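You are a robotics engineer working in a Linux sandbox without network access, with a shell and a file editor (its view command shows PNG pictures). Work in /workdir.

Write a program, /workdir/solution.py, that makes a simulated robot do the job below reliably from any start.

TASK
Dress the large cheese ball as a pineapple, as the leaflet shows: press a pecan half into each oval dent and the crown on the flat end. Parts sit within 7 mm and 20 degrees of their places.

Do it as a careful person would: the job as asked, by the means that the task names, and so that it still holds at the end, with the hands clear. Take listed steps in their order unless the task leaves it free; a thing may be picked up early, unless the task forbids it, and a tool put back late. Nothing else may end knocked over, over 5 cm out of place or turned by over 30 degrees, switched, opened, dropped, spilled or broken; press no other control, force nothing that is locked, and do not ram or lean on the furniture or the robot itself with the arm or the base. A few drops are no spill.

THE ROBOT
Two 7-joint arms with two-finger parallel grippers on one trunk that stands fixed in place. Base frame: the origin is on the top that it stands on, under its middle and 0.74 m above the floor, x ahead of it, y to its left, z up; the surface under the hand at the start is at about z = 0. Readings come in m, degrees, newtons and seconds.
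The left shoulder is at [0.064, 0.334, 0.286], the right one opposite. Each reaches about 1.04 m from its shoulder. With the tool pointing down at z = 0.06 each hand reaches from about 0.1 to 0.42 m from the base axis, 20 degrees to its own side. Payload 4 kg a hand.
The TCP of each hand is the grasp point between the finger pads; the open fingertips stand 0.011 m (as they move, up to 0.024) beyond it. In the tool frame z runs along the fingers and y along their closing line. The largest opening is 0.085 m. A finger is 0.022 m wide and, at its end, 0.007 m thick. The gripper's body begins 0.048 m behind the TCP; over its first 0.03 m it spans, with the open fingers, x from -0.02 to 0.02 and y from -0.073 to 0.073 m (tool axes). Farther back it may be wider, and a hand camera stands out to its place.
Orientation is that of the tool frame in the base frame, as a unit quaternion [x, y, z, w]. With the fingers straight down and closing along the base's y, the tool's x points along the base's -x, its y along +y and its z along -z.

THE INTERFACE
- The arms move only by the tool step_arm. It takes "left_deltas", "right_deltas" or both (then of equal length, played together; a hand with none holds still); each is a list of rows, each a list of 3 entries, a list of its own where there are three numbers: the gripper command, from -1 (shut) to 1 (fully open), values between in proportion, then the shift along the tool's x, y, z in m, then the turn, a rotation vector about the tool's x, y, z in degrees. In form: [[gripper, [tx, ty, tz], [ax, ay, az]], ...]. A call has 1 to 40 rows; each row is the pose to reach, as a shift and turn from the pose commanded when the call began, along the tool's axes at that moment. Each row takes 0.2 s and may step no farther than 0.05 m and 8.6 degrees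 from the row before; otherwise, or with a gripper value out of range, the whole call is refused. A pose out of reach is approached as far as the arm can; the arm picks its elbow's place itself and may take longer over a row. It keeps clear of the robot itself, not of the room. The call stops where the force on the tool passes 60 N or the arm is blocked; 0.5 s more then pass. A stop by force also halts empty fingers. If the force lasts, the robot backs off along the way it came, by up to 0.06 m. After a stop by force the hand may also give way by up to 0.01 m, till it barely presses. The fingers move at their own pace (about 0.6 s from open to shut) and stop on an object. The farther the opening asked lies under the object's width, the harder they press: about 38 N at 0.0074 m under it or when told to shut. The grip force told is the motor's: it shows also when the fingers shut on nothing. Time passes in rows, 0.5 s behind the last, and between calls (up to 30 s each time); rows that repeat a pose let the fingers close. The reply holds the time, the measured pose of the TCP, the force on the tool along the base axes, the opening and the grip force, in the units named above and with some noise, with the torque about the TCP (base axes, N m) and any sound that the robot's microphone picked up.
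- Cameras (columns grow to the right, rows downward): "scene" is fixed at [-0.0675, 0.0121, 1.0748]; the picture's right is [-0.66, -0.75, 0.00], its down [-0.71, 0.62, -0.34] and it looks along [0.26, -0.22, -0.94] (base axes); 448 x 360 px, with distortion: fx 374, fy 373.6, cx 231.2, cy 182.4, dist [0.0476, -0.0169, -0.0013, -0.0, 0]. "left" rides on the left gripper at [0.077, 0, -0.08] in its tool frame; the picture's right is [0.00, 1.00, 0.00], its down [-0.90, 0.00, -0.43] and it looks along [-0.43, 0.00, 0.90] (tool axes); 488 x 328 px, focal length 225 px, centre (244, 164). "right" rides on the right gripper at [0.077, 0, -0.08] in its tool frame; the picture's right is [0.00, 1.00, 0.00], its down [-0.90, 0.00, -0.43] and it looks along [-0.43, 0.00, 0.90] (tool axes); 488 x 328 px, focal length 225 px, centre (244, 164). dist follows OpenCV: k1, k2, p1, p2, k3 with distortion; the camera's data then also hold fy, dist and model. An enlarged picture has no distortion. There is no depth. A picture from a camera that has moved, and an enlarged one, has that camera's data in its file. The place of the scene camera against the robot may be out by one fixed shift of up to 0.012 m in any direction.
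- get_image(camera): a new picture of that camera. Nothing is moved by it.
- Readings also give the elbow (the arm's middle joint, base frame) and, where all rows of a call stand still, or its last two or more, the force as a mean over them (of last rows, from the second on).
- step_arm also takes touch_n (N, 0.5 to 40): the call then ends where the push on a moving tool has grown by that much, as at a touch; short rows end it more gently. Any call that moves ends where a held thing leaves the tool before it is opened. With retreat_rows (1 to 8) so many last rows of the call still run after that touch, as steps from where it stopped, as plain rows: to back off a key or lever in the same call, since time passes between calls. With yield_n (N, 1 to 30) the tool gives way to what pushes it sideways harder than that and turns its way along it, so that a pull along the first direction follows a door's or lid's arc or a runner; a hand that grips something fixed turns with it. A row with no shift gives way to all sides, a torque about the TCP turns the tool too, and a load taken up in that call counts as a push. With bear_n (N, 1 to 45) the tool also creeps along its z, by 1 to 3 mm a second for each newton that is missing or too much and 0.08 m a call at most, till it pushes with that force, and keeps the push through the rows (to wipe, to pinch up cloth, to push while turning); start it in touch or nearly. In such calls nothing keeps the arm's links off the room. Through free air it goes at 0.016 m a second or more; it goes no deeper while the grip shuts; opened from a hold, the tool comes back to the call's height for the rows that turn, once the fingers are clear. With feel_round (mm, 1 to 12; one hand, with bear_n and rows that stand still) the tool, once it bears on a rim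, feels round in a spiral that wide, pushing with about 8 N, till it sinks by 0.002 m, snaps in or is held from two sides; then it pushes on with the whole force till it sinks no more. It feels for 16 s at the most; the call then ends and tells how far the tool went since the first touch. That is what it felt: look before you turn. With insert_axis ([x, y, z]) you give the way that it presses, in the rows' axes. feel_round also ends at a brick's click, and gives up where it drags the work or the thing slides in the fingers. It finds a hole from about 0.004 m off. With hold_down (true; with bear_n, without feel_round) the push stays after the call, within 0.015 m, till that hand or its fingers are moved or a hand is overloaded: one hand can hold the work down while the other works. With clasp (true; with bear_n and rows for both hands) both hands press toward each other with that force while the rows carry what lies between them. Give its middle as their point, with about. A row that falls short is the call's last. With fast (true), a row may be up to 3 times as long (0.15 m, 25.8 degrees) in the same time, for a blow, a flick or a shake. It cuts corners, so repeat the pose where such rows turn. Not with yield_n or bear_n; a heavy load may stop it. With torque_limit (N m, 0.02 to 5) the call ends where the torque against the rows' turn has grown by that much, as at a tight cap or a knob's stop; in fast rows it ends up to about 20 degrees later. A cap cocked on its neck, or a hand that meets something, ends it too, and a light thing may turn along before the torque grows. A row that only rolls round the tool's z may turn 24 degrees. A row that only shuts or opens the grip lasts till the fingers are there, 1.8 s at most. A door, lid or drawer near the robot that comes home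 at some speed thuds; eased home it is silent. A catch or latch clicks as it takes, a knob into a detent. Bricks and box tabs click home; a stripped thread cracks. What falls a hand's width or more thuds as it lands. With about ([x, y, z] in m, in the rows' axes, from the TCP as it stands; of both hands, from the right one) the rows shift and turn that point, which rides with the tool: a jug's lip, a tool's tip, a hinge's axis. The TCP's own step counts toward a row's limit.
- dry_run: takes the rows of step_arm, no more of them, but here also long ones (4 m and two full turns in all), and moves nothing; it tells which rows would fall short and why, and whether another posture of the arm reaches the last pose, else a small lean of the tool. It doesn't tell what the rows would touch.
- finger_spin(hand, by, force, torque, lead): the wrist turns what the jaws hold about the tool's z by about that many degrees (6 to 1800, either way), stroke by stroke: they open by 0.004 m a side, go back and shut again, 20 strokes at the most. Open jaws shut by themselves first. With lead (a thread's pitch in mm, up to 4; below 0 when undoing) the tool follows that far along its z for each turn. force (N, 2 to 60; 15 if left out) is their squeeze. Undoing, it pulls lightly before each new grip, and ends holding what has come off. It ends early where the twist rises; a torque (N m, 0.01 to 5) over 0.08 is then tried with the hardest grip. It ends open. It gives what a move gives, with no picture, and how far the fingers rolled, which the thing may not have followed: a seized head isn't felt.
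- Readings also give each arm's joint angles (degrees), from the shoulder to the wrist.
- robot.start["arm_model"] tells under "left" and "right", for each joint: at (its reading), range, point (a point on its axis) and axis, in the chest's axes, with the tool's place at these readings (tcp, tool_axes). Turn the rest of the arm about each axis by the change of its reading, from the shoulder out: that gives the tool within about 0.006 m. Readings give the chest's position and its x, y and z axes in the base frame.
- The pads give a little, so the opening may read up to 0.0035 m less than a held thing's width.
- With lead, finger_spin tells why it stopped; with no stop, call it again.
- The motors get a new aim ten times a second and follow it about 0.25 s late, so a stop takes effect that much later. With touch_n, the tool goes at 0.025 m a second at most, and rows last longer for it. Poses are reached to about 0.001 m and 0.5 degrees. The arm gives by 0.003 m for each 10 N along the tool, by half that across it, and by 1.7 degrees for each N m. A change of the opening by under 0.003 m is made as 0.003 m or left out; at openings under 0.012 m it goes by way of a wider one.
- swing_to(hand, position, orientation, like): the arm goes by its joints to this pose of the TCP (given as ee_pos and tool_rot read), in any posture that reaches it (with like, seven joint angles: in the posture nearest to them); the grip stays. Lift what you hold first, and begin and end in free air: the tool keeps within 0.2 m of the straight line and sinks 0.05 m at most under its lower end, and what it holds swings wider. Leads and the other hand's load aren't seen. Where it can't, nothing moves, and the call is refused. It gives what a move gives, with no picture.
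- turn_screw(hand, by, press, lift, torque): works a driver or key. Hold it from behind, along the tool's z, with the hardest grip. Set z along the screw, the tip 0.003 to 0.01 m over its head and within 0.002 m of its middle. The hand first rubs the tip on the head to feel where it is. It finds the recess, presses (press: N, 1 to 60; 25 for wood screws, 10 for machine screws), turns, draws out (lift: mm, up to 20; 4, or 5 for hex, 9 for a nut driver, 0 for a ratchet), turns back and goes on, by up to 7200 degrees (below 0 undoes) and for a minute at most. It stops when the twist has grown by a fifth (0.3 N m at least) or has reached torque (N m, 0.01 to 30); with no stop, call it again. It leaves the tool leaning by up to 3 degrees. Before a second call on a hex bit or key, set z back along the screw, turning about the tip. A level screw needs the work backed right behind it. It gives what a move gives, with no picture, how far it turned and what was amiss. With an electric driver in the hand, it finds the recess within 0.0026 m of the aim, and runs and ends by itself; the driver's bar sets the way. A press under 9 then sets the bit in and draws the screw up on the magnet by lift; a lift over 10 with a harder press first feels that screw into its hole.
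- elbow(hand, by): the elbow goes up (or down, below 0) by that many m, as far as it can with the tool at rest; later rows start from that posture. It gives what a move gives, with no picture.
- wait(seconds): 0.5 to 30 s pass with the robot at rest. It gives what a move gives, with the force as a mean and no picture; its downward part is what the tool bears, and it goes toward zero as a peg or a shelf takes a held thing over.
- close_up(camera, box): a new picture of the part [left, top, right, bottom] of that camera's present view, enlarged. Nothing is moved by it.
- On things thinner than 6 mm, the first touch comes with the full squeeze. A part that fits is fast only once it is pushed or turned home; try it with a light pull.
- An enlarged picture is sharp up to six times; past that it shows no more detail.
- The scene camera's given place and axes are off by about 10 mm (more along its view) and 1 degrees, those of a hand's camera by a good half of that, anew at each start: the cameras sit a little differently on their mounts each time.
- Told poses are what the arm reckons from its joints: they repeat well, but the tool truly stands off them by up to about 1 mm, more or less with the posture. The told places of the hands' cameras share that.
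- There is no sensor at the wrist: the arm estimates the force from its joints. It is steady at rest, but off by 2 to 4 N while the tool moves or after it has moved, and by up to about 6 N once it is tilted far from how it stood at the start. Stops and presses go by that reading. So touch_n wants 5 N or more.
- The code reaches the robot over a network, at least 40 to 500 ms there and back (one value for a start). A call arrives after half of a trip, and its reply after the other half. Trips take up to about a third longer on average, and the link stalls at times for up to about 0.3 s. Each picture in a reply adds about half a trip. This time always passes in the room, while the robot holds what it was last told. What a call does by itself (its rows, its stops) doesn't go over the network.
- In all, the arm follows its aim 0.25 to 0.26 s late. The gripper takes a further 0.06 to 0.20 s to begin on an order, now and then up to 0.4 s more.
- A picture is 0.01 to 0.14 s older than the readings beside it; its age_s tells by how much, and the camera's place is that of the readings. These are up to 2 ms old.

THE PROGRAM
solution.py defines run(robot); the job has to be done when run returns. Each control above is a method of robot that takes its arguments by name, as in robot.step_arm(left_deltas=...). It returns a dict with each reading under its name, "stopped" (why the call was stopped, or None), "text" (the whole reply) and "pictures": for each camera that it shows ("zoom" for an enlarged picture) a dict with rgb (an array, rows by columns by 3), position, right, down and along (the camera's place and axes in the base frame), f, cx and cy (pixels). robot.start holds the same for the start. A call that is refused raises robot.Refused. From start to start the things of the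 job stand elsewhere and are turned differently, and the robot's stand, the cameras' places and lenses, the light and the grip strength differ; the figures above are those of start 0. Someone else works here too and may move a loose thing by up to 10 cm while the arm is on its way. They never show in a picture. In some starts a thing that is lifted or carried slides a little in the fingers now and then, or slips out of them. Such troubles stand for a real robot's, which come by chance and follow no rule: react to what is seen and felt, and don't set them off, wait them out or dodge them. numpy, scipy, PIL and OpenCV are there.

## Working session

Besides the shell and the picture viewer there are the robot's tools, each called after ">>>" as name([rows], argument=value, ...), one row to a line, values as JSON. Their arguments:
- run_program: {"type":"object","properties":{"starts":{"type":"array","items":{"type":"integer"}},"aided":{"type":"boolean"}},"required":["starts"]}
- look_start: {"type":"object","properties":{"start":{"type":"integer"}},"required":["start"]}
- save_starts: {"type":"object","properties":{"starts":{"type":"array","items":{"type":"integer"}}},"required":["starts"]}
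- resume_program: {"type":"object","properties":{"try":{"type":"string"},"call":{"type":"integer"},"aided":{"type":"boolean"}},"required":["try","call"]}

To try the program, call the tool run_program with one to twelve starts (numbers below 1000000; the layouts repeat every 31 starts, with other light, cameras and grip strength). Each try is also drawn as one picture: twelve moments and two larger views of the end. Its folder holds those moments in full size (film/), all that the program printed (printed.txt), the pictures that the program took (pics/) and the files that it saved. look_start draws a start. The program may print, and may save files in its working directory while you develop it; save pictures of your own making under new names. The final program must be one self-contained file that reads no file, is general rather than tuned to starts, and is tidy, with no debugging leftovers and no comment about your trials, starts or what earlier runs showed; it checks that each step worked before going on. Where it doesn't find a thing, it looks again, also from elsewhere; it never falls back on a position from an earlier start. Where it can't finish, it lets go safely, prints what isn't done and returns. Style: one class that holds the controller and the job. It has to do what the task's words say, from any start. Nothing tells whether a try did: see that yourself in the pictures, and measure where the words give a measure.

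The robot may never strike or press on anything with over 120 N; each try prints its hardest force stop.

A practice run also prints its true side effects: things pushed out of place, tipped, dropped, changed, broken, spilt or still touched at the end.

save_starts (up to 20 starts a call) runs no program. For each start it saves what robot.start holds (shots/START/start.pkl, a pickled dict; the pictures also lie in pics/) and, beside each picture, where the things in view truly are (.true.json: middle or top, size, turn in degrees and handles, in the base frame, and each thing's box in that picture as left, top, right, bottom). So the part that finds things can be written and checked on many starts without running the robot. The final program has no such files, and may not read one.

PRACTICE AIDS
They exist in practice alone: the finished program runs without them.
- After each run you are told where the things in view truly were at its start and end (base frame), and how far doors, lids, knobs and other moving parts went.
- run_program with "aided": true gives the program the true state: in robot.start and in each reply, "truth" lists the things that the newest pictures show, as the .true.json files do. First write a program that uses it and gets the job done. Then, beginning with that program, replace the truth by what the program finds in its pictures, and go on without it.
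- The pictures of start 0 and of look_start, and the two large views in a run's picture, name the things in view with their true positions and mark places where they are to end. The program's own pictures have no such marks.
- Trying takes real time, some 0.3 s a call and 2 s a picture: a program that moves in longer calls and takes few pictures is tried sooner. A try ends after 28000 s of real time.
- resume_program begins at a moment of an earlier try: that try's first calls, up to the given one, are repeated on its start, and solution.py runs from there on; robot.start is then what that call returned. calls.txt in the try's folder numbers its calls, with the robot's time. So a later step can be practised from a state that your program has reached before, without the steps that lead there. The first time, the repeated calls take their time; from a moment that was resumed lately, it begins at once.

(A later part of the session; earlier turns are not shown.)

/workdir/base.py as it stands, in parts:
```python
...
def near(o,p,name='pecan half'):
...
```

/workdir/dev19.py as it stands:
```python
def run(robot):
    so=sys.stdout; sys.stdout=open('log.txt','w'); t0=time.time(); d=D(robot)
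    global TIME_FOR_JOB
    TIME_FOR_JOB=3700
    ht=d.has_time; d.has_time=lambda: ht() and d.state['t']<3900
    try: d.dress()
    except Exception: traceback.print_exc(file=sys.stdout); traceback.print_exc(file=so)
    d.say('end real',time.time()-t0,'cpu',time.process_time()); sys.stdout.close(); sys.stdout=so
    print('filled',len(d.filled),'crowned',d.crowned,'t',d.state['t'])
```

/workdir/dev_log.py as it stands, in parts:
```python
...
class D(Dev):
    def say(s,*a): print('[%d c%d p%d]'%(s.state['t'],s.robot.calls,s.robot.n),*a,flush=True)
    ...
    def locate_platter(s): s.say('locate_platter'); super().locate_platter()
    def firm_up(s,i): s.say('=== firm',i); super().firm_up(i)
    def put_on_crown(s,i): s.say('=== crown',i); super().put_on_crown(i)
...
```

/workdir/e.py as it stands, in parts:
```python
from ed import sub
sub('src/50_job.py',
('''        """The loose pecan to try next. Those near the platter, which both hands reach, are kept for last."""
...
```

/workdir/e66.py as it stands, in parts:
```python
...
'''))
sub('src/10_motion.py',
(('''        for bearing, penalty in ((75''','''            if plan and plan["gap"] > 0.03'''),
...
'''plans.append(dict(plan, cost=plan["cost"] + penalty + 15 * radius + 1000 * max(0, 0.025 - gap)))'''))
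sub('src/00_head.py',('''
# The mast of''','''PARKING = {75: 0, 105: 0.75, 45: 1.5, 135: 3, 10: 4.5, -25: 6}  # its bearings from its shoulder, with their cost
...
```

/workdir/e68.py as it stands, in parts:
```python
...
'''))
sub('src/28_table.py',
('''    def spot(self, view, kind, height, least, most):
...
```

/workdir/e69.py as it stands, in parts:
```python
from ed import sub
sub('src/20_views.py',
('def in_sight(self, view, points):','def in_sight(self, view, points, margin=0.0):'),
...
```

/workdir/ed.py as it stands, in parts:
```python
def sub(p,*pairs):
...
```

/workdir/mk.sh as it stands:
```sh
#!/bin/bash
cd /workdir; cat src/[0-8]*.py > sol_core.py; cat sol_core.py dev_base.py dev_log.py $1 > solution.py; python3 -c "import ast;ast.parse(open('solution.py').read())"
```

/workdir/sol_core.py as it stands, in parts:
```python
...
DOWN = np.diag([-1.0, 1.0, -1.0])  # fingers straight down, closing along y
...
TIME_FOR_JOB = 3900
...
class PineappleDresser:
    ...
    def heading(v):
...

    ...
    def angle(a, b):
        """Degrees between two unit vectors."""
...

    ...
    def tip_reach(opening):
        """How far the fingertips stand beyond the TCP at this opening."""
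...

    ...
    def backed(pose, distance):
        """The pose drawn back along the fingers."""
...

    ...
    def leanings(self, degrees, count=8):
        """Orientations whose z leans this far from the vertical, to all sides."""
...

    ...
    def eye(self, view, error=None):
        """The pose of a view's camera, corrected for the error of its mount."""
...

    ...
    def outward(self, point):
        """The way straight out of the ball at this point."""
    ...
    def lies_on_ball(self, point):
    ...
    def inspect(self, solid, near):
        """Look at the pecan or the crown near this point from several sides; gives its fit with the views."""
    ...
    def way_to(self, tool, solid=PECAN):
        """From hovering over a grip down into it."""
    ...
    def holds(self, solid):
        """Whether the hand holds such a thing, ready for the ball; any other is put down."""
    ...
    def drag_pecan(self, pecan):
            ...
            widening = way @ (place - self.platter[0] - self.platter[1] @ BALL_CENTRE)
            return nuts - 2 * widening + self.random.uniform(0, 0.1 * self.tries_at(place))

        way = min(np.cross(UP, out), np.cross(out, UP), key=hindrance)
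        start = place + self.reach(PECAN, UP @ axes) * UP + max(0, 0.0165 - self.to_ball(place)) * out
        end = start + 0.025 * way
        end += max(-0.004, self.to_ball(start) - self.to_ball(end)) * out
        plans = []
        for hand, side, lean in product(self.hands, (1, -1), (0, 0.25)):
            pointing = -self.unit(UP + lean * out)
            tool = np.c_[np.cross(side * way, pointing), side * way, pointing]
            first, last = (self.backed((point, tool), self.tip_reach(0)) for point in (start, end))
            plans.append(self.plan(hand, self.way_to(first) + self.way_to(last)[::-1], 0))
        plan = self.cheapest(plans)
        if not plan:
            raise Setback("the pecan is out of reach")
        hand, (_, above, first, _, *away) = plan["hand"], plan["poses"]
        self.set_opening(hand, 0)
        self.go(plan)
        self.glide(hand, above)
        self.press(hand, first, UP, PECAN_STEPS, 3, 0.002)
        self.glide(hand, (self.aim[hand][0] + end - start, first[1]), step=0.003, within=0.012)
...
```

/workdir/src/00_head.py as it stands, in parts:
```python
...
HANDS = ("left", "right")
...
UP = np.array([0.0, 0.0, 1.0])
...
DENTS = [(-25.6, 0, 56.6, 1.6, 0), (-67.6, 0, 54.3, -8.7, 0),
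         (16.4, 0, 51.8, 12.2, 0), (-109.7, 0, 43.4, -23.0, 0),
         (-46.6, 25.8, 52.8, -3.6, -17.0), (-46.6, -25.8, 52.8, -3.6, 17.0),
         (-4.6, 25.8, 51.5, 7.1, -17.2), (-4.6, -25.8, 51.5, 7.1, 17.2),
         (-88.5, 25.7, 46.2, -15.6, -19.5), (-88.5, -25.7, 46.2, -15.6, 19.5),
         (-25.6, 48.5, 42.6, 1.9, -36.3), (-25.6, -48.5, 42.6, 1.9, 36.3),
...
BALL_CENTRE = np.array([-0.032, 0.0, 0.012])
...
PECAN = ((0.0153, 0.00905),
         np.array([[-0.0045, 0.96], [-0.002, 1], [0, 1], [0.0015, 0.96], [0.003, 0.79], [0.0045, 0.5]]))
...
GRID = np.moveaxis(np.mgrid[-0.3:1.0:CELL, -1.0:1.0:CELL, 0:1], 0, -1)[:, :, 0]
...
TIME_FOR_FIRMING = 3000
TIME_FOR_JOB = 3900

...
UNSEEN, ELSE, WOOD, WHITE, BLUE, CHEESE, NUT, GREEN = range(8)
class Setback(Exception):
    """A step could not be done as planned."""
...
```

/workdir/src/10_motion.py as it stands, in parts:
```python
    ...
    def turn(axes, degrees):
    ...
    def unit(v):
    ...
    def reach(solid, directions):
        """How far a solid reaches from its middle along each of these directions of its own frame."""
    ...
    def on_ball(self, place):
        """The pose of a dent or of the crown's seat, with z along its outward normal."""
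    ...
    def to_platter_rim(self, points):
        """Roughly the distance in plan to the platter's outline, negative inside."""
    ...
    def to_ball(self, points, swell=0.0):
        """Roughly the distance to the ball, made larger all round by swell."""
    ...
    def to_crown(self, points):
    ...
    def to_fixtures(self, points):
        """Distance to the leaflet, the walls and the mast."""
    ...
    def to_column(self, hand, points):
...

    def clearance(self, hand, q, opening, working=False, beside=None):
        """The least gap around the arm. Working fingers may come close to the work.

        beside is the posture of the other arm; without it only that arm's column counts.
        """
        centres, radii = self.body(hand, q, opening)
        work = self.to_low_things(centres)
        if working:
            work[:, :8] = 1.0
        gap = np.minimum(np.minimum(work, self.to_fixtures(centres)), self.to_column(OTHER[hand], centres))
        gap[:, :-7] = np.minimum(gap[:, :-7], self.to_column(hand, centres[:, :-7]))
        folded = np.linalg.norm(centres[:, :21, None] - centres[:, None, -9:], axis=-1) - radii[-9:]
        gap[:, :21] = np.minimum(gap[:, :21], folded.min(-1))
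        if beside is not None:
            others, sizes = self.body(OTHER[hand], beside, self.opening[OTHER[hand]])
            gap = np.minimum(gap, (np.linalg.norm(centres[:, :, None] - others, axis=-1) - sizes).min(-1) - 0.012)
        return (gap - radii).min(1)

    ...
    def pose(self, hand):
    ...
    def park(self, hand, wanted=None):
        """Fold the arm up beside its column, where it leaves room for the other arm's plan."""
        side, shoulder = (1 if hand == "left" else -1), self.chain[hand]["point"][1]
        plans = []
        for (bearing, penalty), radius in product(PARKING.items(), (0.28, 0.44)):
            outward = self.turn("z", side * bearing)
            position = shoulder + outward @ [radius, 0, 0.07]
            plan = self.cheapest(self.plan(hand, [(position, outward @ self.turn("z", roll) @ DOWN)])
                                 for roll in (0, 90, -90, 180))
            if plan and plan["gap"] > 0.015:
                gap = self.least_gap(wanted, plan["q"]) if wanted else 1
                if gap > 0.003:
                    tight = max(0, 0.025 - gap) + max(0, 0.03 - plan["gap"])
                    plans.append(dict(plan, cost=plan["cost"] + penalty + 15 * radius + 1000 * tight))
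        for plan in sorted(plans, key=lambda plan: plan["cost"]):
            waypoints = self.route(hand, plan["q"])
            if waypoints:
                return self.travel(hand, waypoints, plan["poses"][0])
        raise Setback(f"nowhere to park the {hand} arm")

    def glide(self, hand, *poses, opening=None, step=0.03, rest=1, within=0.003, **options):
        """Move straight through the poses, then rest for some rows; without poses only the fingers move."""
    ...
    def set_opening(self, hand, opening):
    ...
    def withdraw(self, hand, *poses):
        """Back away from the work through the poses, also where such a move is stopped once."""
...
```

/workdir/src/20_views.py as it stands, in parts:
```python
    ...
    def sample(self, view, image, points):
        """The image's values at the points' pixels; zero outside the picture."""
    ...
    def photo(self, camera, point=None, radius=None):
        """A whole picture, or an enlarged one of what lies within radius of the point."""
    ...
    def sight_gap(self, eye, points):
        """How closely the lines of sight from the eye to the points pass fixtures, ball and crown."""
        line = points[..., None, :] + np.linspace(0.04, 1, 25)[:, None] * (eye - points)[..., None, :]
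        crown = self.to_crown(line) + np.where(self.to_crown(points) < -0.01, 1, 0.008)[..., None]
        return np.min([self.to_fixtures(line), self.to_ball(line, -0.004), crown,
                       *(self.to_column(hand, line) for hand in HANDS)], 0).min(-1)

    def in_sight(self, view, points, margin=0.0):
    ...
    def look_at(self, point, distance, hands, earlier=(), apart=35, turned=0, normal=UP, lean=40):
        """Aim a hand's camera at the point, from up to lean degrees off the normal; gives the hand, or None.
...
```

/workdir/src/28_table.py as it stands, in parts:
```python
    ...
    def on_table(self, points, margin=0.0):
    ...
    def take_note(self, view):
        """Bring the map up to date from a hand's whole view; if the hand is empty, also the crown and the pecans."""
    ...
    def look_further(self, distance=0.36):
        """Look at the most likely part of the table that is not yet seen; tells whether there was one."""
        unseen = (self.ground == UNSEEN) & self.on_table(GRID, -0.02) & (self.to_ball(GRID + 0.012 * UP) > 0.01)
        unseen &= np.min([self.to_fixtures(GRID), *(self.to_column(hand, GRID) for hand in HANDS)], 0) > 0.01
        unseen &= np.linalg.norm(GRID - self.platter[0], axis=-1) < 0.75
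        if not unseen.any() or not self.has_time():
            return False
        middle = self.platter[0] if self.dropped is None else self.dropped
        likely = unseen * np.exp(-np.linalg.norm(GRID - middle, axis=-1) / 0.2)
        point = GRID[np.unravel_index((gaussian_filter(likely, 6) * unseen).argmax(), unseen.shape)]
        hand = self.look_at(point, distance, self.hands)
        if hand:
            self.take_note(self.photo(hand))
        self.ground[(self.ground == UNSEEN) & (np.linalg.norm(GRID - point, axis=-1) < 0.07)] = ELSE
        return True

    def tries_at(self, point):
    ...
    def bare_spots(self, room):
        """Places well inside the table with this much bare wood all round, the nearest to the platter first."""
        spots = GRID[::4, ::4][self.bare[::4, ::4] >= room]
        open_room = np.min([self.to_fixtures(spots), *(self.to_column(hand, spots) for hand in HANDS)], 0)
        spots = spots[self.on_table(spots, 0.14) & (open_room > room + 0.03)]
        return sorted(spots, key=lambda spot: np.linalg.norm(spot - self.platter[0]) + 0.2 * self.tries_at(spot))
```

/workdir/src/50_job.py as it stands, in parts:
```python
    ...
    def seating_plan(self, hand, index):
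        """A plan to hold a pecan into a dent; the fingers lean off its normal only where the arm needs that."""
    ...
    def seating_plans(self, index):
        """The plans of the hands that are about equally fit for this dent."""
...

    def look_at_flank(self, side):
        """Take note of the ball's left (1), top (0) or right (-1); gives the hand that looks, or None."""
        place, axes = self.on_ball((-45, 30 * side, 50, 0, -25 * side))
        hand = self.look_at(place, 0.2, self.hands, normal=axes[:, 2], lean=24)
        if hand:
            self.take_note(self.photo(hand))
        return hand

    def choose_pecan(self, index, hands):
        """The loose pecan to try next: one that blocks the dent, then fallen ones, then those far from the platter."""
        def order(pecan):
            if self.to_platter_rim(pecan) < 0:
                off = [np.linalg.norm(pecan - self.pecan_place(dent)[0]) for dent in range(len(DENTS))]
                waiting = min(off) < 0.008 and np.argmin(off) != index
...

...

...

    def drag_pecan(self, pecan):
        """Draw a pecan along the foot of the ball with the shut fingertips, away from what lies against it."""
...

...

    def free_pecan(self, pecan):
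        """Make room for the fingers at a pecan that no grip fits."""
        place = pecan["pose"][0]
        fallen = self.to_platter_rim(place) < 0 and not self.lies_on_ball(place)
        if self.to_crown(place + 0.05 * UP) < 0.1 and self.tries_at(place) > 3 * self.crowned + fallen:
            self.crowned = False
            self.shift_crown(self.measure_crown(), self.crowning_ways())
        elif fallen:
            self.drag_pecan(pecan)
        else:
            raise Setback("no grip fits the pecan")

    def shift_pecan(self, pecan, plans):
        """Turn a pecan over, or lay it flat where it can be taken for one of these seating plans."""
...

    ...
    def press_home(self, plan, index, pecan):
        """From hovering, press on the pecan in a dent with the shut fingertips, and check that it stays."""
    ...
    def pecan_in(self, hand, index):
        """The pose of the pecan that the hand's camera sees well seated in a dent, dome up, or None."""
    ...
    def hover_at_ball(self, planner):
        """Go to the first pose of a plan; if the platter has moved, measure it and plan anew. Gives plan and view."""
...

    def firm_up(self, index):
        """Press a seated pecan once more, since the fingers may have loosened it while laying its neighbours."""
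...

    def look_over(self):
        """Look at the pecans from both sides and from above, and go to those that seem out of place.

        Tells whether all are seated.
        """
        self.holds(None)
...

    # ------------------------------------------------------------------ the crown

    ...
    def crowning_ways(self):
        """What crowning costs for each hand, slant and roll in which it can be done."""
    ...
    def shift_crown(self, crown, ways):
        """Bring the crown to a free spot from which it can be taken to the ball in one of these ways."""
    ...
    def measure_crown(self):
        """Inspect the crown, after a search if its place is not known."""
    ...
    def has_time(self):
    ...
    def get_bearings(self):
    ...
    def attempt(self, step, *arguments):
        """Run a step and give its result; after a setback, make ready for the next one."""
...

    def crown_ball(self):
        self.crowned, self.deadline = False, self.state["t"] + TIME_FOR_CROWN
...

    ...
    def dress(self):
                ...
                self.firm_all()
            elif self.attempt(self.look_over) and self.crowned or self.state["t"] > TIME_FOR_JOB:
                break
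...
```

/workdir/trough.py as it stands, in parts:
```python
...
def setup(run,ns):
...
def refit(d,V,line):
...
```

```bash
cd /workdir; python3 - <<'E'
from ed import sub
sub('src/10_motion.py',
('''    def clearance(self, hand, q, opening, working=False, beside=None):
''','''    def open_room(self, points):
        """Distance to the fixtures and to the columns of both arms."""
        return np.min([self.to_fixtures(points), *(self.to_column(hand, points) for hand in HANDS)], 0)

    def clearance(self, hand, q, opening, working=False, beside=None):
'''))
sub('src/20_views.py',
('''        return np.min([self.to_fixtures(line), self.to_ball(line, -0.004), crown,
                       *(self.to_column(hand, line) for hand in HANDS)], 0).min(-1)
''','''        return np.min([self.open_room(line), self.to_ball(line, -0.004), crown], 0).min(-1)
'''))
sub('src/28_table.py',
('''        unseen &= np.min([self.to_fixtures(GRID), *(self.to_column(hand, GRID) for hand in HANDS)], 0) > 0.01
        unseen &= np.linalg.norm(GRID - self.platter[0], axis=-1) < 0.75
''','''        unseen &= (self.open_room(GRID) > 0.01) & (np.linalg.norm(GRID - self.platter[0], axis=-1) < 0.75)
'''),
('''        open_room = np.min([self.to_fixtures(spots), *(self.to_column(hand, spots) for hand in HANDS)], 0)
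        spots = spots[self.on_table(spots, 0.14) & (open_room > room + 0.03)]
''','''        spots = spots[self.on_table(spots, 0.14) & (self.open_room(spots) > room + 0.03)]
'''))
s=open('src/50_job.py').read()
def between(a,b,new):
    global s
    i=s.index(a); j=s.index(b,i); s=s[:i]+new+s[j:]
between('    def drag_pecan(','        plans = []\n        for hand, side, lean','''    def dragging_way(self, pecan, out, fallen):
        """The way in which a pecan finds most room; one that has fallen can only go along the foot of the ball."""
        place = pecan["pose"][0]

        def hindrance(way):
            ahead = place + np.linspace(0.018, 0.04, 12)[:, None] * way
            kinds = np.array([self.sample(view, view["kinds"], ahead) for view in pecan["views"]])
            chance = self.random.uniform(0, 0.1 * self.tries_at(place))
            if fallen:
                widening = way @ (place - self.platter[0] - self.platter[1] @ BALL_CENTRE)
                return np.mean(kinds == NUT) - 2 * widening + chance
            room = min(self.open_room(ahead[-1]), self.to_platter_rim(ahead[-1]), 0.15)
            return np.mean(kinds != WOOD) - 10 * room + chance

        return min((self.turn("z", side) @ out for side in ((90, 270) if fallen else range(0, 360, 45))), key=hindrance)

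    def drag_pecan(self, pecan):
        """Draw a pecan aside with the shut fingertips, away from what lies against it."""
        place, axes = pecan["pose"]
        out, fallen = self.unit(self.outward(place) * [1, 1, 0]), self.to_platter_rim(place) < 0
        way = self.dragging_way(pecan, out, fallen)
        start = place + self.reach(PECAN, UP @ axes) * UP + max(0, 0.0165 - self.to_ball(place)) * out
        end = start + 0.025 * way
        end += fallen * max(-0.004, self.to_ball(start) - self.to_ball(end)) * out
''')
between('    def free_pecan(','    def shift_pecan(','''    def free_pecan(self, pecan):
        """Make room for the fingers at a pecan that no grip fits; one on the table first waits for the others."""
        place = pecan["pose"][0]
        fallen = self.to_platter_rim(place) < 0 and not self.lies_on_ball(place)
        if self.to_crown(place + 0.05 * UP) < 0.1 and self.tries_at(place) > 3 * self.crowned + fallen:
            self.crowned = False
            self.shift_crown(self.measure_crown(), self.crowning_ways())
        elif fallen or self.tries_at(place) > 1 and not self.lies_on_ball(place):
            self.drag_pecan(pecan)
        else:
            raise Setback("no grip fits the pecan")

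''')
between('    def firm_up(','    # ------------------------------------------------------------------ the crown','''    def check_pecan(self, index):
        """Hover over a filled dent and measure its pecan; gives the plan to reach it, and its pose."""
        self.holds(None)
        hand = min(self.seating_plans(index), key=lambda plan: plan["cost"] + 3 * (plan["hand"] != self.active))["hand"]
        self.set_opening(hand, 0.03)
        plan, _ = self.hover_at_ball(lambda: self.seating_plan(hand, index))
        pecan = self.pecan_in(hand, index)
        if not pecan:
            self.filled.discard(index)
            raise Setback("a pecan has left its place")
        return plan, pecan

    def firm_up(self, index):
        """Press a seated pecan once more, since the fingers may have loosened it while laying its neighbours."""
        plan, pecan = self.check_pecan(index)
        self.filled.discard(index)
        self.press_home(plan, index, pecan)

''')
between('    def look_at_flank(','    def choose_pecan(','''    def look_at_flank(self, side):
        """Take note of what lies on the ball's left (1) or right (-1)."""
        place, axes = self.on_ball((-45, 30 * side, 50, 0, -25 * side))
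        hand = self.look_at(place, 0.2, self.hands, normal=axes[:, 2], lean=24)
        if hand:
            self.take_note(self.photo(hand))

''')
between('    def crown_ball(','    def crown_ball(','''    def look_over(self):
        """Measure all pecans without touching them; tells whether all are seated."""
        return sum(bool(self.attempt(self.check_pecan, index)) for index in sorted(self.filled)) == len(DENTS)

''')
s=s.replace('elif self.attempt(self.look_over) and self.crowned or','elif self.look_over() and self.crowned or')
open('src/50_job.py','w').write(s)
sub('src/00_head.py',('TIME_FOR_JOB = 3900','TIME_FOR_JOB = 4500'))
E
sed -n '/def attempt/,$p' src/50_job.py
cat > dev21.py <<'E'
class E(D):
    drop=False
    def seat_pecan(s,index):
        if not s.drop: return super().seat_pecan(index)
        hand=s.held['hand']; plan,_=s.hover_at_ball(lambda: s.seating_plan(hand,index)); hover,_,tool=plan['poses']
        A=s.on_ball(DENTS[index])[1]; r=s.rng
        s.glide(hand,(tool[0]+A@[r.uniform(-.004,.004),-np.sign(A[2,1])*r.uniform(0,.004),.004],tool[1]))
        s.held=None; s.set_opening(hand,.032); s.withdraw(hand,hover); s.drop=False
    def dragtest(s,p):
        t=s.inspect(PECAN,p); a=s.near(t['pose'][0]); s.tried.append(t['pose'][0]); s.drag_pecan(t); want=s.pecans[-1]
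        s.photo(s.active); b=s.near(want); s.say('DRAGGED',a['centre'],a['tilt'],'moved',((np.array(b['centre'])-a['centre'])*1e3).round(),b['tilt'],'wanted',((want-t['pose'][0])*1e3).round())
def run(robot):
    so=sys.stdout; sys.stdout=open('log.txt','w'); s=E(robot); s.deadline=420
    s.rng=np.random.default_rng(int(abs(robot.start['left_ee_pos'][0])*1e5))
    T=np.array([t['centre'] for t in robot.start['truth'] if t['name']=='pecan half'])
    try:
        s.get_bearings(); s.attempt(s.calibrate)
        for p in sorted(T,key=lambda p:abs(p[2]-.0101)+.01*min(s.to_platter_rim(p),.2))[:3]: s.attempt(s.dragtest,p)
        s.drop=True; index=int(s.rng.choice([10,11,12,13]))
        for _ in range(5):
            if s.drop and s.has_time(): s.attempt(s.fill_dent,index)
        s.look_at_flank(int(np.sign(DENTS[index][1])))
        for _ in range(2):
            F=[p for p in s.pecans if s.to_platter_rim(p)<0 and not s.lies_on_ball(p)]
            if F: s.attempt(s.dragtest,F[0])
    except Exception: traceback.print_exc(file=sys.stdout); traceback.print_exc(file=so)
    sys.stdout.close(); sys.stdout=so
E
./mk.sh dev21.py
```

```text
    def attempt(self, step, *arguments):
        """Run a step and give its result; after a setback, make ready for the next one."""
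        for action in (lambda: step(*arguments), self.recover, self.recover, self.recover):
            try:
                return action()
            except (Setback, ValueError, self.robot.Refused) as setback:
                print(f"Setback: {setback}.")

    def fill_dents(self):
        for index in range(len(DENTS)):
            for _ in range(15):
                if index not in self.filled and self.has_time():
                    self.attempt(self.fill_dent, index)

    def firm_all(self):
        self.touched = False
        for index in sorted(self.filled):
            self.attempt(self.firm_up, index)

    def look_over(self):
        """Measure all pecans without touching them; tells whether all are seated."""
        return sum(bool(self.attempt(self.check_pecan, index)) for index in sorted(self.filled)) == len(DENTS)

    def crown_ball(self):
        self.crowned, self.deadline = False, self.state["t"] + TIME_FOR_CROWN
        for tries in range(20):
            if not self.crowned and self.has_time():
                self.attempt(self.put_on_crown, tries)
        self.deadline = self.state["t"] + TIME_FOR_REPAIRS

    def finish(self):
        """Empty the hand, take it away and tell what is not done."""
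        for _ in range(3):
            self.attempt(self.holds, None)
        self.attempt(self.park, self.active)
        empty = [index + 1 for index in range(len(DENTS)) if index not in self.filled]
        if empty:
            print(f"Not done: no pecan sits in dents {empty}.")
        if not self.crowned:
            print("Not done: the crown does not sit on the flat end.")

    def dress(self):
        self.get_bearings()
        for _ in range(3):
            if not self.calibrated or len(self.hands) < 2:
                self.attempt(self.calibrate)
        self.fill_dents()
        self.firm_all()
        for _ in range(10):
            self.fill_dents()
            self.crown_ball()
            if self.touched and self.state["t"] < TIME_FOR_FIRMING:
                self.firm_all()
            elif self.look_over() and self.crowned or self.state["t"] > TIME_FOR_JOB:
                break
        self.finish()
```

>>> run_program(starts=[15,7,8,14,18,10], aided=true)

```text
start 15: the program ran to its end; ended at 304 s after 192 calls; force stops 0; side effects: none; picture: runs/070_start15/film.png
truly, at the start (base frame, m): large cheese ball middle [0.313, -0.174, 0.029], turned -89.0 degrees; pecan half middle [0.287, 0.242, 0.011], turned 69.0 degrees; pecan half middle [0.165, -0.31, 0.005], turned 81.0 degrees; pecan half middle [0.183, -0.043, 0.005], turned -86.0 degrees; pecan half middle [0.436, -0.428, 0.005], turned -36.0 degrees; pecan half middle [0.429, 0.096, 0.005], turned 106.0 degrees; pecan half middle [0.388, -0.557, 0.01], turned 98.0 degrees; pecan half middle [0.339, 0.132, 0.013], turned 13.0 degrees; pecan half middle [0.217, -0.45, 0.011], turned 26.0 degrees; pecan half middle [0.219, 0.093, 0.013], turned -4.0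 degrees; pecan half middle [0.157, -0.437, 0.005], turned 38.0 degrees; pecan half middle [0.126, 0.171, 0.005], turned -30.0 degrees; pecan half middle [0.556, -0.385, 0.005], turned 18.0 degrees; pecan half middle [0.435, 0.05, 0.005], turned 4.0 degrees; pecan half middle [0.271, -0.568, 0.013], turned -173.0 degrees; pineapple crown middle [0.472, -0.522, 0.05], turned -104.0 degrees
truly, at the end (base frame, m): large cheese ball middle [0.313, -0.174, 0.029], turned -89.0 degrees; pecan half middle [0.461, 0.24, 0.005], turned -103.0 degrees; pecan half middle [0.165, -0.31, 0.005], turned 81.0 degrees; pecan half middle [0.183, -0.043, 0.005], turned -86.0 degrees; pecan half middle [0.436, -0.428, 0.005], turned -36.0 degrees; pecan half middle [0.429, 0.096, 0.005], turned 106.0 degrees; pecan half middle [0.394, -0.556, 0.009], turned 107.0 degrees; pecan half middle [0.338, 0.133, 0.013], turned 13.0 degrees; pecan half middle [0.216, -0.45, 0.011], turned 26.0 degrees; pecan half middle [0.218, 0.094, 0.013], turned -4.0 degrees; pecan half middle [0.157, -0.437, 0.005], turned 38.0 degrees; pecan half middle [0.126, 0.171, 0.005], turned -30.0 degrees; pecan half middle [0.435, 0.05, 0.005], turned 4.0 degrees; pecan half middle [0.387, -0.1, 0.013], turned -78.0 degrees; leaflet middle [0.578, -0.1, 0.133], turned -93.0 degrees; pecan board middle [0.275, 0.143, 0.004], turned -100.0 degrees

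start 7: the program ran to its end; ended at 268 s after 146 calls; force stops 0; side effects: none; picture: runs/070_start7/film.png
truly, at the start (base frame, m): large cheese ball middle [0.349, -0.163, 0.029], turned -92.0 degrees; pecan half middle [0.276, 0.054, 0.005], turned -166.0 degrees; pecan half middle [0.305, -0.439, 0.013], turned 132.0 degrees; pecan half middle [0.216, 0.265, 0.011], turned 68.0 degrees; pecan half middle [0.115, -0.519, 0.005], turned 35.0 degrees; pecan half middle [0.375, 0.169, 0.005], turned -169.0 degrees; pecan half middle [0.202, -0.298, 0.005], turned -137.0 degrees; pecan half middle [0.122, -0.088, 0.005], turned 76.0 degrees; pecan half middle [0.224, -0.565, 0.013], turned -7.0 degrees; pecan half middle [0.436, 0.052, 0.005], turned 96.0 degrees; pecan half middle [0.342, -0.532, 0.013], turned -66.0 degrees; pecan half middle [0.229, 0.18, 0.013], turned 70.0 degrees; pecan half middle [0.243, -0.638, 0.005], turned 17.0 degrees; pecan half middle [0.271, 0.253, 0.013], turned 171.0 degrees; pecan half middle [0.426, -0.458, 0.005], turned 149.0 degrees; pineapple crown middle [0.446, -0.564, 0.05], turned -98.0 degrees
truly, at the end (base frame, m): large cheese ball middle [0.349, -0.163, 0.029], turned -92.0 degrees; pecan half middle [0.276, 0.054, 0.005], turned -166.0 degrees; pecan half middle [0.305, -0.439, 0.013], turned 132.0 degrees; pecan half middle [0.18, -0.16, 0.005], turned 53.0 degrees; pecan half middle [0.115, -0.519, 0.005], turned 35.0 degrees; pecan half middle [0.289, -0.14, 0.039], turned 84.0 degrees; pecan half middle [0.202, -0.298, 0.005], turned -137.0 degrees; pecan half middle [0.122, -0.088, 0.005], turned 76.0 degrees; pecan half middle [0.224, -0.565, 0.013], turned -7.0 degrees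; pecan half middle [0.436, 0.052, 0.005], turned 96.0 degrees; pecan half middle [0.366, -0.531, 0.013], turned -66.0 degrees; pecan half middle [0.243, -0.638, 0.005], turned 17.0 degrees; pecan half middle [0.426, -0.458, 0.005], turned 149.0 degrees; pineapple crown middle [0.446, -0.564, 0.05], turned -98.0 degrees; leaflet middle [0.586, -0.045, 0.133], turned -92.0 degrees; pecan board middle [0.239, 0.166, 0.004], turned -91.0 degrees

start 8: the program ran to its end; ended at 287 s after 169 calls; force stops 0; side effects: none; picture: runs/070_start8/film.png
truly, at the start (base frame, m): large cheese ball middle [0.342, -0.159, 0.029], turned -80.0 degrees; pecan half middle [0.297, 0.227, 0.013], turned 7.0 degrees; pecan half middle [0.456, -0.453, 0.005], turned 12.0 degrees; pecan half middle [0.484, 0.12, 0.005], turned -171.0 degrees; pecan half middle [0.384, 0.179, 0.005], turned -64.0 degrees; pecan half middle [0.272, -0.404, 0.013], turned 164.0 degrees; pecan half middle [0.364, 0.335, 0.005], turned -164.0 degrees; pecan half middle [0.236, -0.667, 0.005], turned -172.0 degrees; pecan half middle [0.527, 0.226, 0.005], turned -5.0 degrees; pecan half middle [0.446, -0.4, 0.005], turned 71.0 degrees; pecan half middle [0.149, -0.216, 0.005], turned -153.0 degrees; pecan half middle [0.281, -0.593, 0.009], turned 2.0 degrees; pecan half middle [0.183, -0.103, 0.005], turned 71.0 degrees; pineapple crown middle [0.383, -0.475, 0.05], turned -56.0 degrees; pecan board middle [0.271, 0.153, 0.004], turned -92.0 degrees; leaflet middle [0.598, -0.176, 0.133], turned -90.0 degrees
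truly, at the end (base frame, m): large cheese ball middle [0.342, -0.159, 0.029], turned -80.0 degrees; pecan half middle [0.293, 0.262, 0.009], turned 11.0 degrees; pecan half middle [0.111, -0.452, 0.005], turned -10.0 degrees; pecan half middle [0.384, 0.179, 0.005], turned -64.0 degrees; pecan half middle [0.272, -0.404, 0.013], turned 164.0 degrees; pecan half middle [0.364, 0.335, 0.005], turned -164.0 degrees; pecan half middle [0.255, -0.101, 0.013], turned -92.0 degrees; pecan half middle [0.527, 0.226, 0.005], turned -5.0 degrees; pecan half middle [0.149, -0.216, 0.005], turned -153.0 degrees; pecan half middle [0.281, -0.593, 0.009], turned 2.0 degrees; pecan half middle [0.183, -0.103, 0.005], turned 71.0 degrees; pecan half middle [0.2, -0.553, 0.013], turned -136.0 degrees; pineapple crown middle [0.383, -0.475, 0.05], turned -56.0 degrees; pecan board middle [0.271, 0.153, 0.004], turned -92.0 degrees; leaflet middle [0.598, -0.176, 0.133], turned -90.0 degrees; pecan board middle [0.235, -0.493, 0.004], turned -90.0 degrees

start 14: the program ran to its end; ended at 189 s after 109 calls; force stops 0; side effects: none; picture: runs/070_start14/film.png
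truly, at the start (base frame, m): large cheese ball middle [0.401, -0.231, 0.029], turned -89.0 degrees; pecan half middle [0.193, -0.153, 0.005], turned -12.0 degrees; pecan half middle [0.247, -0.282, 0.005], turned -18.0 degrees; pecan half middle [0.257, -0.097, 0.005], turned -130.0 degrees; pecan half middle [0.471, -0.455, 0.005], turned 40.0 degrees; pecan half middle [0.48, 0.021, 0.005], turned -71.0 degrees; pecan half middle [0.337, -0.491, 0.013], turned 165.0 degrees; pecan half middle [0.34, 0.181, 0.01], turned 52.0 degrees; pecan half middle [0.615, -0.51, 0.005], turned -28.0 degrees; pecan half middle [0.22, 0.03, 0.013], turned 30.0 degrees; pecan half middle [0.34, 0.272, 0.005], turned -150.0 degrees; pecan half middle [0.311, 0.118, 0.013], turned -131.0 degrees; pecan half middle [0.399, -0.621, 0.013], turned -178.0 degrees; pineapple crown middle [0.551, -0.449, 0.05], turned -80.0 degrees; leaflet middle [0.632, -0.175, 0.133], turned -95.0 degrees; pecan board middle [0.345, -0.542, 0.004], turned -89.0 degrees
truly, at the end (base frame, m): large cheese ball middle [0.401, -0.231, 0.029], turned -89.0 degrees; pecan half middle [0.193, -0.153, 0.005], turned -12.0 degrees; pecan half middle [0.247, -0.282, 0.005], turned -18.0 degrees; pecan half middle [0.257, -0.097, 0.005], turned -130.0 degrees; pecan half middle [0.48, 0.021, 0.005], turned -71.0 degrees; pecan half middle [0.361, 0.173, 0.009], turned 54.0 degrees; pecan half middle [0.219, 0.009, 0.01], turned 15.0 degrees; pecan half middle [0.34, 0.272, 0.005], turned -150.0 degrees; pecan half middle [0.465, -0.202, 0.037], turned -89.0 degrees; pecan half middle [0.326, 0.11, 0.013], turned -135.0 degrees; pineapple crown middle [0.551, -0.449, 0.05], turned -80.0 degrees; leaflet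 middle [0.632, -0.175, 0.133], turned -95.0 degrees; pecan board middle [0.298, 0.085, 0.004], turned -115.0 degrees

start 18: the program ran to its end; ended at 298 s after 156 calls; force stops 0; side effects: none; picture: runs/070_start18/film.png
truly, at the start (base frame, m): large cheese ball middle [0.375, -0.21, 0.029], turned -90.0 degrees; pecan half middle [0.329, 0.196, 0.013], turned 97.0 degrees; pecan half middle [0.46, -0.441, 0.005], turned -62.0 degrees; pecan half middle [0.216, -0.097, 0.005], turned -120.0 degrees; pecan half middle [0.249, -0.624, 0.012], turned -1.0 degrees; pecan half middle [0.264, 0.223, 0.013], turned -59.0 degrees; pecan half middle [0.155, -0.452, 0.005], turned 161.0 degrees; pecan half middle [0.608, 0.107, 0.005], turned -6.0 degrees; pecan half middle [0.519, -0.634, 0.005], turned 85.0 degrees; pecan half middle [0.491, 0.005, 0.005], turned 127.0 degrees; pecan half middle [0.507, -0.361, 0.005], turned 84.0 degrees; pecan half middle [0.47, 0.102, 0.005], turned -10.0 degrees; pecan half middle [0.402, -0.552, 0.013], turned -170.0 degrees; pecan half middle [0.313, 0.254, 0.01], turned -118.0 degrees; pecan half middle [0.182, -0.39, 0.005], turned -37.0 degrees; pineapple crown middle [0.529, -0.545, 0.05], turned -150.0 degrees
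truly, at the end (base frame, m): large cheese ball middle [0.375, -0.21, 0.029], turned -90.0 degrees; pecan half middle [0.329, 0.196, 0.013], turned 97.0 degrees; pecan half middle [0.46, -0.441, 0.005], turned -62.0 degrees; pecan half middle [0.216, -0.097, 0.005], turned -120.0 degrees; pecan half middle [0.244, -0.623, 0.01], turned -3.0 degrees; pecan half middle [0.434, -0.14, 0.036], turned -84.0 degrees; pecan half middle [0.155, -0.452, 0.005], turned 161.0 degrees; pecan half middle [0.608, 0.107, 0.005], turned -6.0 degrees; pecan half middle [0.491, 0.005, 0.005], turned 127.0 degrees; pecan half middle [0.507, -0.361, 0.005], turned 84.0 degrees; pecan half middle [0.47, 0.102, 0.005], turned -10.0 degrees; pecan half middle [0.313, 0.255, 0.01], turned -118.0 degrees; pecan half middle [0.182, -0.39, 0.005], turned -37.0 degrees; pineapple crown middle [0.529, -0.545, 0.05], turned -150.0 degrees; leaflet middle [0.645, -0.229, 0.133], turned -90.0 degrees; pecan board middle [0.336, -0.533, 0.004], turned -92.0 degrees

start 10: the program ran to its end; ended at 410 s after 218 calls; force stops 0; side effects: none; picture: runs/070_start10/film.png
truly, at the start (base frame, m): large cheese ball middle [0.361, -0.084, 0.029], turned -46.0 degrees; pecan half middle [0.708, -0.132, 0.005], turned 125.0 degrees; pecan half middle [0.284, -0.23, 0.005], turned -95.0 degrees; pecan half middle [0.321, -0.49, 0.005], turned 110.0 degrees; pecan half middle [0.277, 0.179, 0.005], turned -38.0 degrees; pecan half middle [0.37, -0.469, 0.005], turned 127.0 degrees; pecan half middle [0.13, -0.156, 0.005], turned 63.0 degrees; pecan half middle [0.612, -0.461, 0.009], turned 50.0 degrees; pecan half middle [0.082, -0.04, 0.005], turned 146.0 degrees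; pecan half middle [0.731, -0.286, 0.005], turned -161.0 degrees; pecan half middle [0.05, 0.181, 0.013], turned 160.0 degrees; pecan half middle [0.594, -0.308, 0.013], turned -15.0 degrees; pecan half middle [0.15, 0.032, 0.013], turned -5.0 degrees; pecan half middle [0.236, -0.37, 0.005], turned -71.0 degrees; pineapple crown middle [0.617, -0.234, 0.05], turned -167.0 degrees; leaflet middle [0.524, 0.064, 0.133], turned -46.0 degrees
truly, at the end (base frame, m): large cheese ball middle [0.361, -0.084, 0.029], turned -46.0 degrees; pecan half middle [0.257, -0.085, 0.013], turned -59.0 degrees; pecan half middle [0.708, -0.132, 0.005], turned 125.0 degrees; pecan half middle [0.284, -0.23, 0.005], turned -95.0 degrees; pecan half middle [0.321, -0.49, 0.005], turned 110.0 degrees; pecan half middle [0.277, 0.179, 0.005], turned -38.0 degrees; pecan half middle [0.37, -0.469, 0.005], turned 127.0 degrees; pecan half middle [0.13, -0.156, 0.005], turned 63.0 degrees; pecan half middle [0.618, -0.466, 0.009], turned 39.0 degrees; pecan half middle [0.082, -0.04, 0.005], turned 146.0 degrees; pecan half middle [0.731, -0.286, 0.005], turned -161.0 degrees; pecan half middle [0.049, 0.181, 0.013], turned 160.0 degrees; pecan half middle [0.611, -0.305, 0.009], turned -21.0 degrees; pecan half middle [0.149, 0.011, 0.005], turned 13.0 degrees; pecan half middle [0.236, -0.37, 0.005], turned -71.0 degrees; pineapple crown middle [0.617, -0.234, 0.05], turned -167.0 degrees
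```

```bash
cd /workdir; cat src/*.py > solution.py; for d in runs/070_*; do echo $d; grep -E "DRAGGED|press |Setback|Trace|Error" $d/log.txt | cut -c1-150; done
```

```text
runs/070_start10
[149 c63 p20]    press right 1.4 lean 0 F0 0.5 5.1:-0.3 4.3:0.0 1.9:-1.2 1.9:-1.3 1.6:0.2 1.6:0.9 1.4:2.6
[156 c68 p21] DRAGGED [0.612, -0.461, 0.009] 39 moved [ 6. -5.  0.] 90 wanted [  9. -23.  -0.]
[190 c88 p24]    press right -0.0 lean 0 F0 0.7 3.3:0.0 2.4:-0.4 1.3:-0.3 1.3:-0.3 0.4:0.7 0.1:2.9 -0.0:3.7
[196 c93 p25] DRAGGED [0.15, 0.032, 0.013] 0 moved [ -1. -21.  -8.] 0 wanted [ -2. -25.   0.]
[226 c113 p28]    press right -0.2 lean 0 F0 0.6 2.9:-0.5 1.9:-1.5 0.8:0.1 0.9:0.1 0.1:0.9 -0.1:2.6 -0.2:4.4
[233 c118 p29] DRAGGED [0.594, -0.308, 0.013] 0 moved [17.  3. -4.] 29 wanted [25.  2.  0.]
[361 c183 p42]    press left None lean 14 F0 0.4 0.9:0.4 0.5:2.5 -0.8:1.3 -1.0:3.0 -1.2:3.5 -1.6:4.8 -2.0:4.8
[367 c188 p43] DRAGGED [0.252, -0.089, 0.015] 152 moved [4. 5. 0.] 162 wanted [-12.  22.  -0.]
[404 c213 p47]    press left None lean 0 F0 1.6 0.8:0.7 -0.3:-0.3 -0.3:-0.2 -1.1:-1.2 -2.2:-0.8 -2.2:-0.8 -3.0:-0.5
[410 c218 p48] DRAGGED [0.256, -0.084, 0.015] 162 moved [ 1. -1. -2.] 172 wanted [ 14. -21.  -0.]
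runs/070_start14
[88 c49 p16]    press right -0.5 lean 0 F0 0.7 1.4:-0.1 1.5:0.0 0.6:0.6 0.4:1.5 0.2:1.4 -0.5:3.0 -0.5:3.6
[94 c54 p17] DRAGGED [0.34, 0.181, 0.01] 21 moved [21. -8. -1.] 19 wanted [ 23. -10.   0.]
Setback: the right hand did not arrive: it fell short.
[140 c81 p23]    press right 0.1 lean 0 F0 1.1 3.0:1.1 2.0:-1.4 0.9:0.2 0.5:1.0 0.5:1.1 0.2:2.6 0.1:5.1
[146 c86 p24] DRAGGED [0.229, 0.029, 0.013] 0 moved [-10. -20.  -3.] 29 wanted [-12. -22.   0.]
runs/070_start15
[97 c52 p18]    press right 0.1 lean 0 F0 0.7 3.8:-0.9 1.7:0.1 1.8:0.0 0.8:0.5 0.5:2.4 0.4:2.9 0.1:4.7
[103 c57 p19] DRAGGED [0.388, -0.557, 0.01] 56 moved [ 6.  1. -1.] 90 wanted [ 9. 23.  0.]
Setback: the pecan is out of reach.
[156 c91 p27]    press right -0.9 lean 0 F0 0.2 1.2:0.9 1.3:1.2 0.1:1.2 -0.6:1.6 -0.6:1.6 -0.8:3.4 -0.9:4.9
[163 c96 p28] DRAGGED [0.287, 0.242, 0.011] 28 moved [-5.  9. -2.] 18 wanted [-20.  15.  -0.]
[266 c163 p42]    press right 0.8 lean 0 F0 0.5 4.7:-0.5 3.7:0.4 2.8:-0.4 1.9:-1.0 1.4:0.9 1.2:2.1 0.8:4.2
[272 c168 p43] DRAGGED [0.395, -0.106, 0.015] 151 moved [-4.  2. -1.] 162 wanted [-6. 24.  0.]
[297 c187 p46]    press right 1.3 lean 0 F0 0.8 4.2:0.0 3.2:1.8 1.8:0.6 1.5:1.2 1.4:1.9 1.4:3.9 1.3:6.2
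[303 c192 p47] DRAGGED [0.391, -0.104, 0.014] 162 moved [-4.  4. -1.] 172 wanted [-7. 24. -0.]
runs/070_start18
[122 c56 p20]    press right None lean 0 F0 1.8 1.3:-0.7 0.2:-0.6 -0.7:-1.7 -0.7:-1.7 -1.2:-0.2 -1.3:1.2 -1.5:2.5
[129 c61 p21] DRAGGED [0.313, 0.254, 0.01] 32 moved [0. 1. 0.] 29 wanted [-8. 24.  0.]
[177 c85 p25]    press right None lean 0 F0 1.0 0.8:0.9 0.8:0.8 -0.3:0.8 -1.2:0.7 -2.3:0.6 -2.3:0.7 -3.0:2.0
[184 c90 p26] DRAGGED [0.249, -0.624, 0.012] 34 moved [-5.  1. -2.] 23 wanted [  4. -25.   0.]
[216 c108 p29]    press right 0.0 lean 0 F0 1.1 2.2:0.1 1.3:0.4 1.3:0.5 0.4:1.3 0.2:3.3 0.2:3.4 0.0:5.9
[224 c113 p30] DRAGGED [0.402, -0.552, 0.013] 0 moved [20.  3. -3.] 24 wanted [25.  4.  0.]
Setback: the fingers closed on nothing.
runs/070_start7
[108 c54 p18]    press right None lean 0 F0 -2.1 1.0:0.1 -0.2:1.5 -0.2:1.6 -1.2:1.6 -2.2:2.2 -2.1:2.1 -2.7:3.0
[115 c59 p19] DRAGGED [0.216, 0.265, 0.011] 31 moved [ 1.  5. -1.] 22 wanted [19. 16. -0.]
Setback: the right hand did not arrive: it fell short.
[154 c83 p25]    press right 0.1 lean 0 F0 -1.6 5.3:-0.4 3.8:0.0 2.6:0.1 1.4:0.2 1.4:0.2 0.4:0.7 0.1:3.5
[161 c88 p26] DRAGGED [0.342, -0.532, 0.013] 0 moved [24.  1.  0.] 0 wanted [25. -0.  0.]
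runs/070_start8
Setback: the right hand did not arrive: it fell short.
Setback: the pecan is out of reach.
[137 c81 p32]    press right 0.1 lean 0 F0 -0.7 2.4:0.4 1.4:-0.4 1.4:-0.2 0.4:-0.5 0.2:1.3 0.2:1.7 0.1:3.5
[144 c86 p33] DRAGGED [0.297, 0.227, 0.013] 0 moved [-4. 35. -4.] 90 wanted [-0. 25.  0.]
[240 c137 p43]    press left None lean 14 F0 1.0 2.0:3.5 1.6:2.7 -1.2:-1.2 -1.0:-1.3 -1.9:0.1 -2.6:1.6 -3.1:2.2
[247 c142 p44] DRAGGED [0.249, -0.101, 0.015] 150 moved [7. 2. 1.] 160 wanted [ 3. 25.  0.]
[280 c164 p48]    press left None lean 0 F0 -2.2 0.5:2.2 0.6:2.1 -0.5:2.7 -1.5:2.2 -1.5:2.1 -2.4:3.2 -3.2:2.8
[286 c169 p49] DRAGGED [0.256, -0.099, 0.016] 160 moved [-1. -2. -3.] 172 wanted [ 3. 25.  0.]
```

```bash
cd /workdir; for d in runs/070_start{14,7,8,15}; do echo $d; grep -B3 -A2 -E "fell short|out of reach" $d/log.txt | cut -c1-170; done
```

```text
runs/070_start14
[94 c54 p17] inspect pecan [ 0.337 -0.491  0.013] hints 13
[104 c60 p20]    -> [ 0.3365 -0.4906  0.0126] yaw -15 tilt 0 flat True mis 0.23 [1, 1] true ([0.337, -0.491, 0.013], 165.0, 0)
[104 c60 p20] DRAG
Setback: the right hand did not arrive: it fell short.
recover dev [0. 0. 0.] F [-0.   0.7  0.9] w 0.0 gf 22.2 
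[111 c62 p20] inspect pecan [0.22  0.03  0.013] hints 14
runs/070_start7
[115 c59 p19] inspect pecan [ 0.305 -0.439  0.013] hints 11
[124 c65 p22]    -> [ 0.3048 -0.4396  0.0125] yaw 132 tilt 0 flat True mis 0.21 [1, 1] true ([0.305, -0.439, 0.013], 132.0, 0)
[124 c65 p22] DRAG
Setback: the right hand did not arrive: it fell short.
recover dev [0. 0. 0.] F [ 0.9 -0.4  0.7] w 0.0 gf 26.3 
[131 c67 p22] inspect pecan [ 0.342 -0.532  0.013] hints 11
runs/070_start8
[52 c30 p16] park left
[69 c39 p20]    -> [ 0.2808 -0.5939  0.0092] yaw -178 tilt 43 flat False mis 0.32 [1, 1, 1] true ([0.281, -0.593, 0.009], 2.0, 41)
[69 c39 p20] DRAG
Setback: the right hand did not arrive: it fell short.
recover dev [0. 0. 0.] F [0.7 1.5 1.2] w 0.0 gf 24.9 
[75 c41 p20] inspect pecan [ 0.272 -0.404  0.013] hints 13
[83 c47 p23]    -> [ 0.2721 -0.4045  0.0126] yaw -17 tilt 0 flat True mis 0.20 [1, 1] true ([0.272, -0.404, 0.013], 164.0, 0)
[83 c47 p23] DRAG
Setback: the pecan is out of reach.
recover dev [ 0.2  0.2 -0.6] F [ 0.8 -1.2  1.8] w 0.0 gf 24.8 
[83 c47 p23] locate_platter
runs/070_start15
[103 c57 p19] inspect pecan [ 0.217 -0.45   0.011] hints 14
[115 c65 p23]    -> [ 0.216  -0.4503  0.0111] yaw 28 tilt 30 flat False mis 0.26 [1, 1, 1] true ([0.216, -0.45, 0.011], 26.0, 32)
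[115 c65 p23] DRAG
Setback: the pecan is out of reach.
recover dev [ 0.2 -0.3  0.1] F [-1.1  0.3  0.3] w 0.0299 gf 0.1 
[115 c65 p23] inspect pecan [0.287 0.242 0.011] hints 14
```

```bash
cd /workdir; python3 - <<'E'
from ed import sub
sub('src/50_job.py',
('''        for hand, side, lean in product(self.hands, (1, -1), (0, 0.25)):
            pointing = -self.unit(UP + lean * out)
            tool = np.c_[np.cross(side * way, pointing), side * way, pointing]
            first, last = (self.backed((point, tool), self.tip_reach(0)) for point in (start, end))
            plans.append(self.plan(hand, self.way_to(first) + self.way_to(last)[::-1], 0))
''','''        leanings = [leaning for leaning in self.leanings(0) + self.leanings(14) if fallen * leaning[:, 2] @ out >= 0]
        for hand, roll, leaning in product(self.hands, (90, -90), leanings):
            tool = leaning @ self.turn("z", self.heading(way) + roll) @ DOWN
            first, last = (self.backed((point, tool), self.tip_reach(0)) for point in (start, end))
            plan = self.plan(hand, self.way_to(first) + self.way_to(last)[::-1], 0)
            plans.append(plan and dict(plan, cost=plan["cost"] + self.angle(leaning[:, 2], UP) / 10))
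'''))
sub('dev_log.py',("    def firm_up(s,i):","    def check_pecan(s,i): s.say('   check',i); return super().check_pecan(i)\n    def firm_up(s,i):"))
sub('dev19.py',("    global TIME_FOR_JOB\n    TIME_FOR_JOB=3700\n    ht=d.has_time; d.has_time=lambda: ht() and d.state['t']<3900\n",""))
E
./mk.sh dev19.py; cat > tdrag.py <<'E'
from trough import *
class Stop(Exception): pass
def stop(plan): print(plan['hand'],round(plan['cost'],1),round(plan['gap'],3),'ortho',np.abs(plan['poses'][2][1].T@plan['poses'][2][1]-np.eye(3)).max().round(6),((plan['poses'][3][0]-plan['poses'][2][0])*1e3).round(),plan['poses'][2][1][:,1].round(2)); raise Stop
for run,ns,line in (('070_start15',range(20,24),'-> [0.216 -0.4503 0.0111]'),('070_start8',range(21,24),'-> [0.2721 -0.4045 0.0126]'),('070_start8',range(17,21),'-> [0.2808 -0.5939 0.0092]'),('070_start15',range(44,47),'-> [0.391 -0.104 0.014]')):
    d,V=setup(run,ns); th=refit(d,V,line); d.set_opening=lambda *a:0; d.go=stop
    try: d.drag_pecan(th)
    except Stop: pass
    except Setback as e: print(e)
E
python3 tdrag.py; rm -rf src_071; cp -r src src_071; awk 'length>120' sol_core.py
```

```text
right 4.2 0.067 ortho 0.0 [-15. -20.   0.] [0.62 0.79 0.03]
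right 3.7 0.066 ortho 0.0 [-20.  15.   0.] [-0.78  0.6   0.19]
right 1.3 0.072 ortho 0.0 [  8. -24.   0.] [-0.31  0.95  0.  ]
right 1.1 0.04 ortho 0.0 [-7. 24.  0.] [ 0.19 -0.98  0.  ]
```

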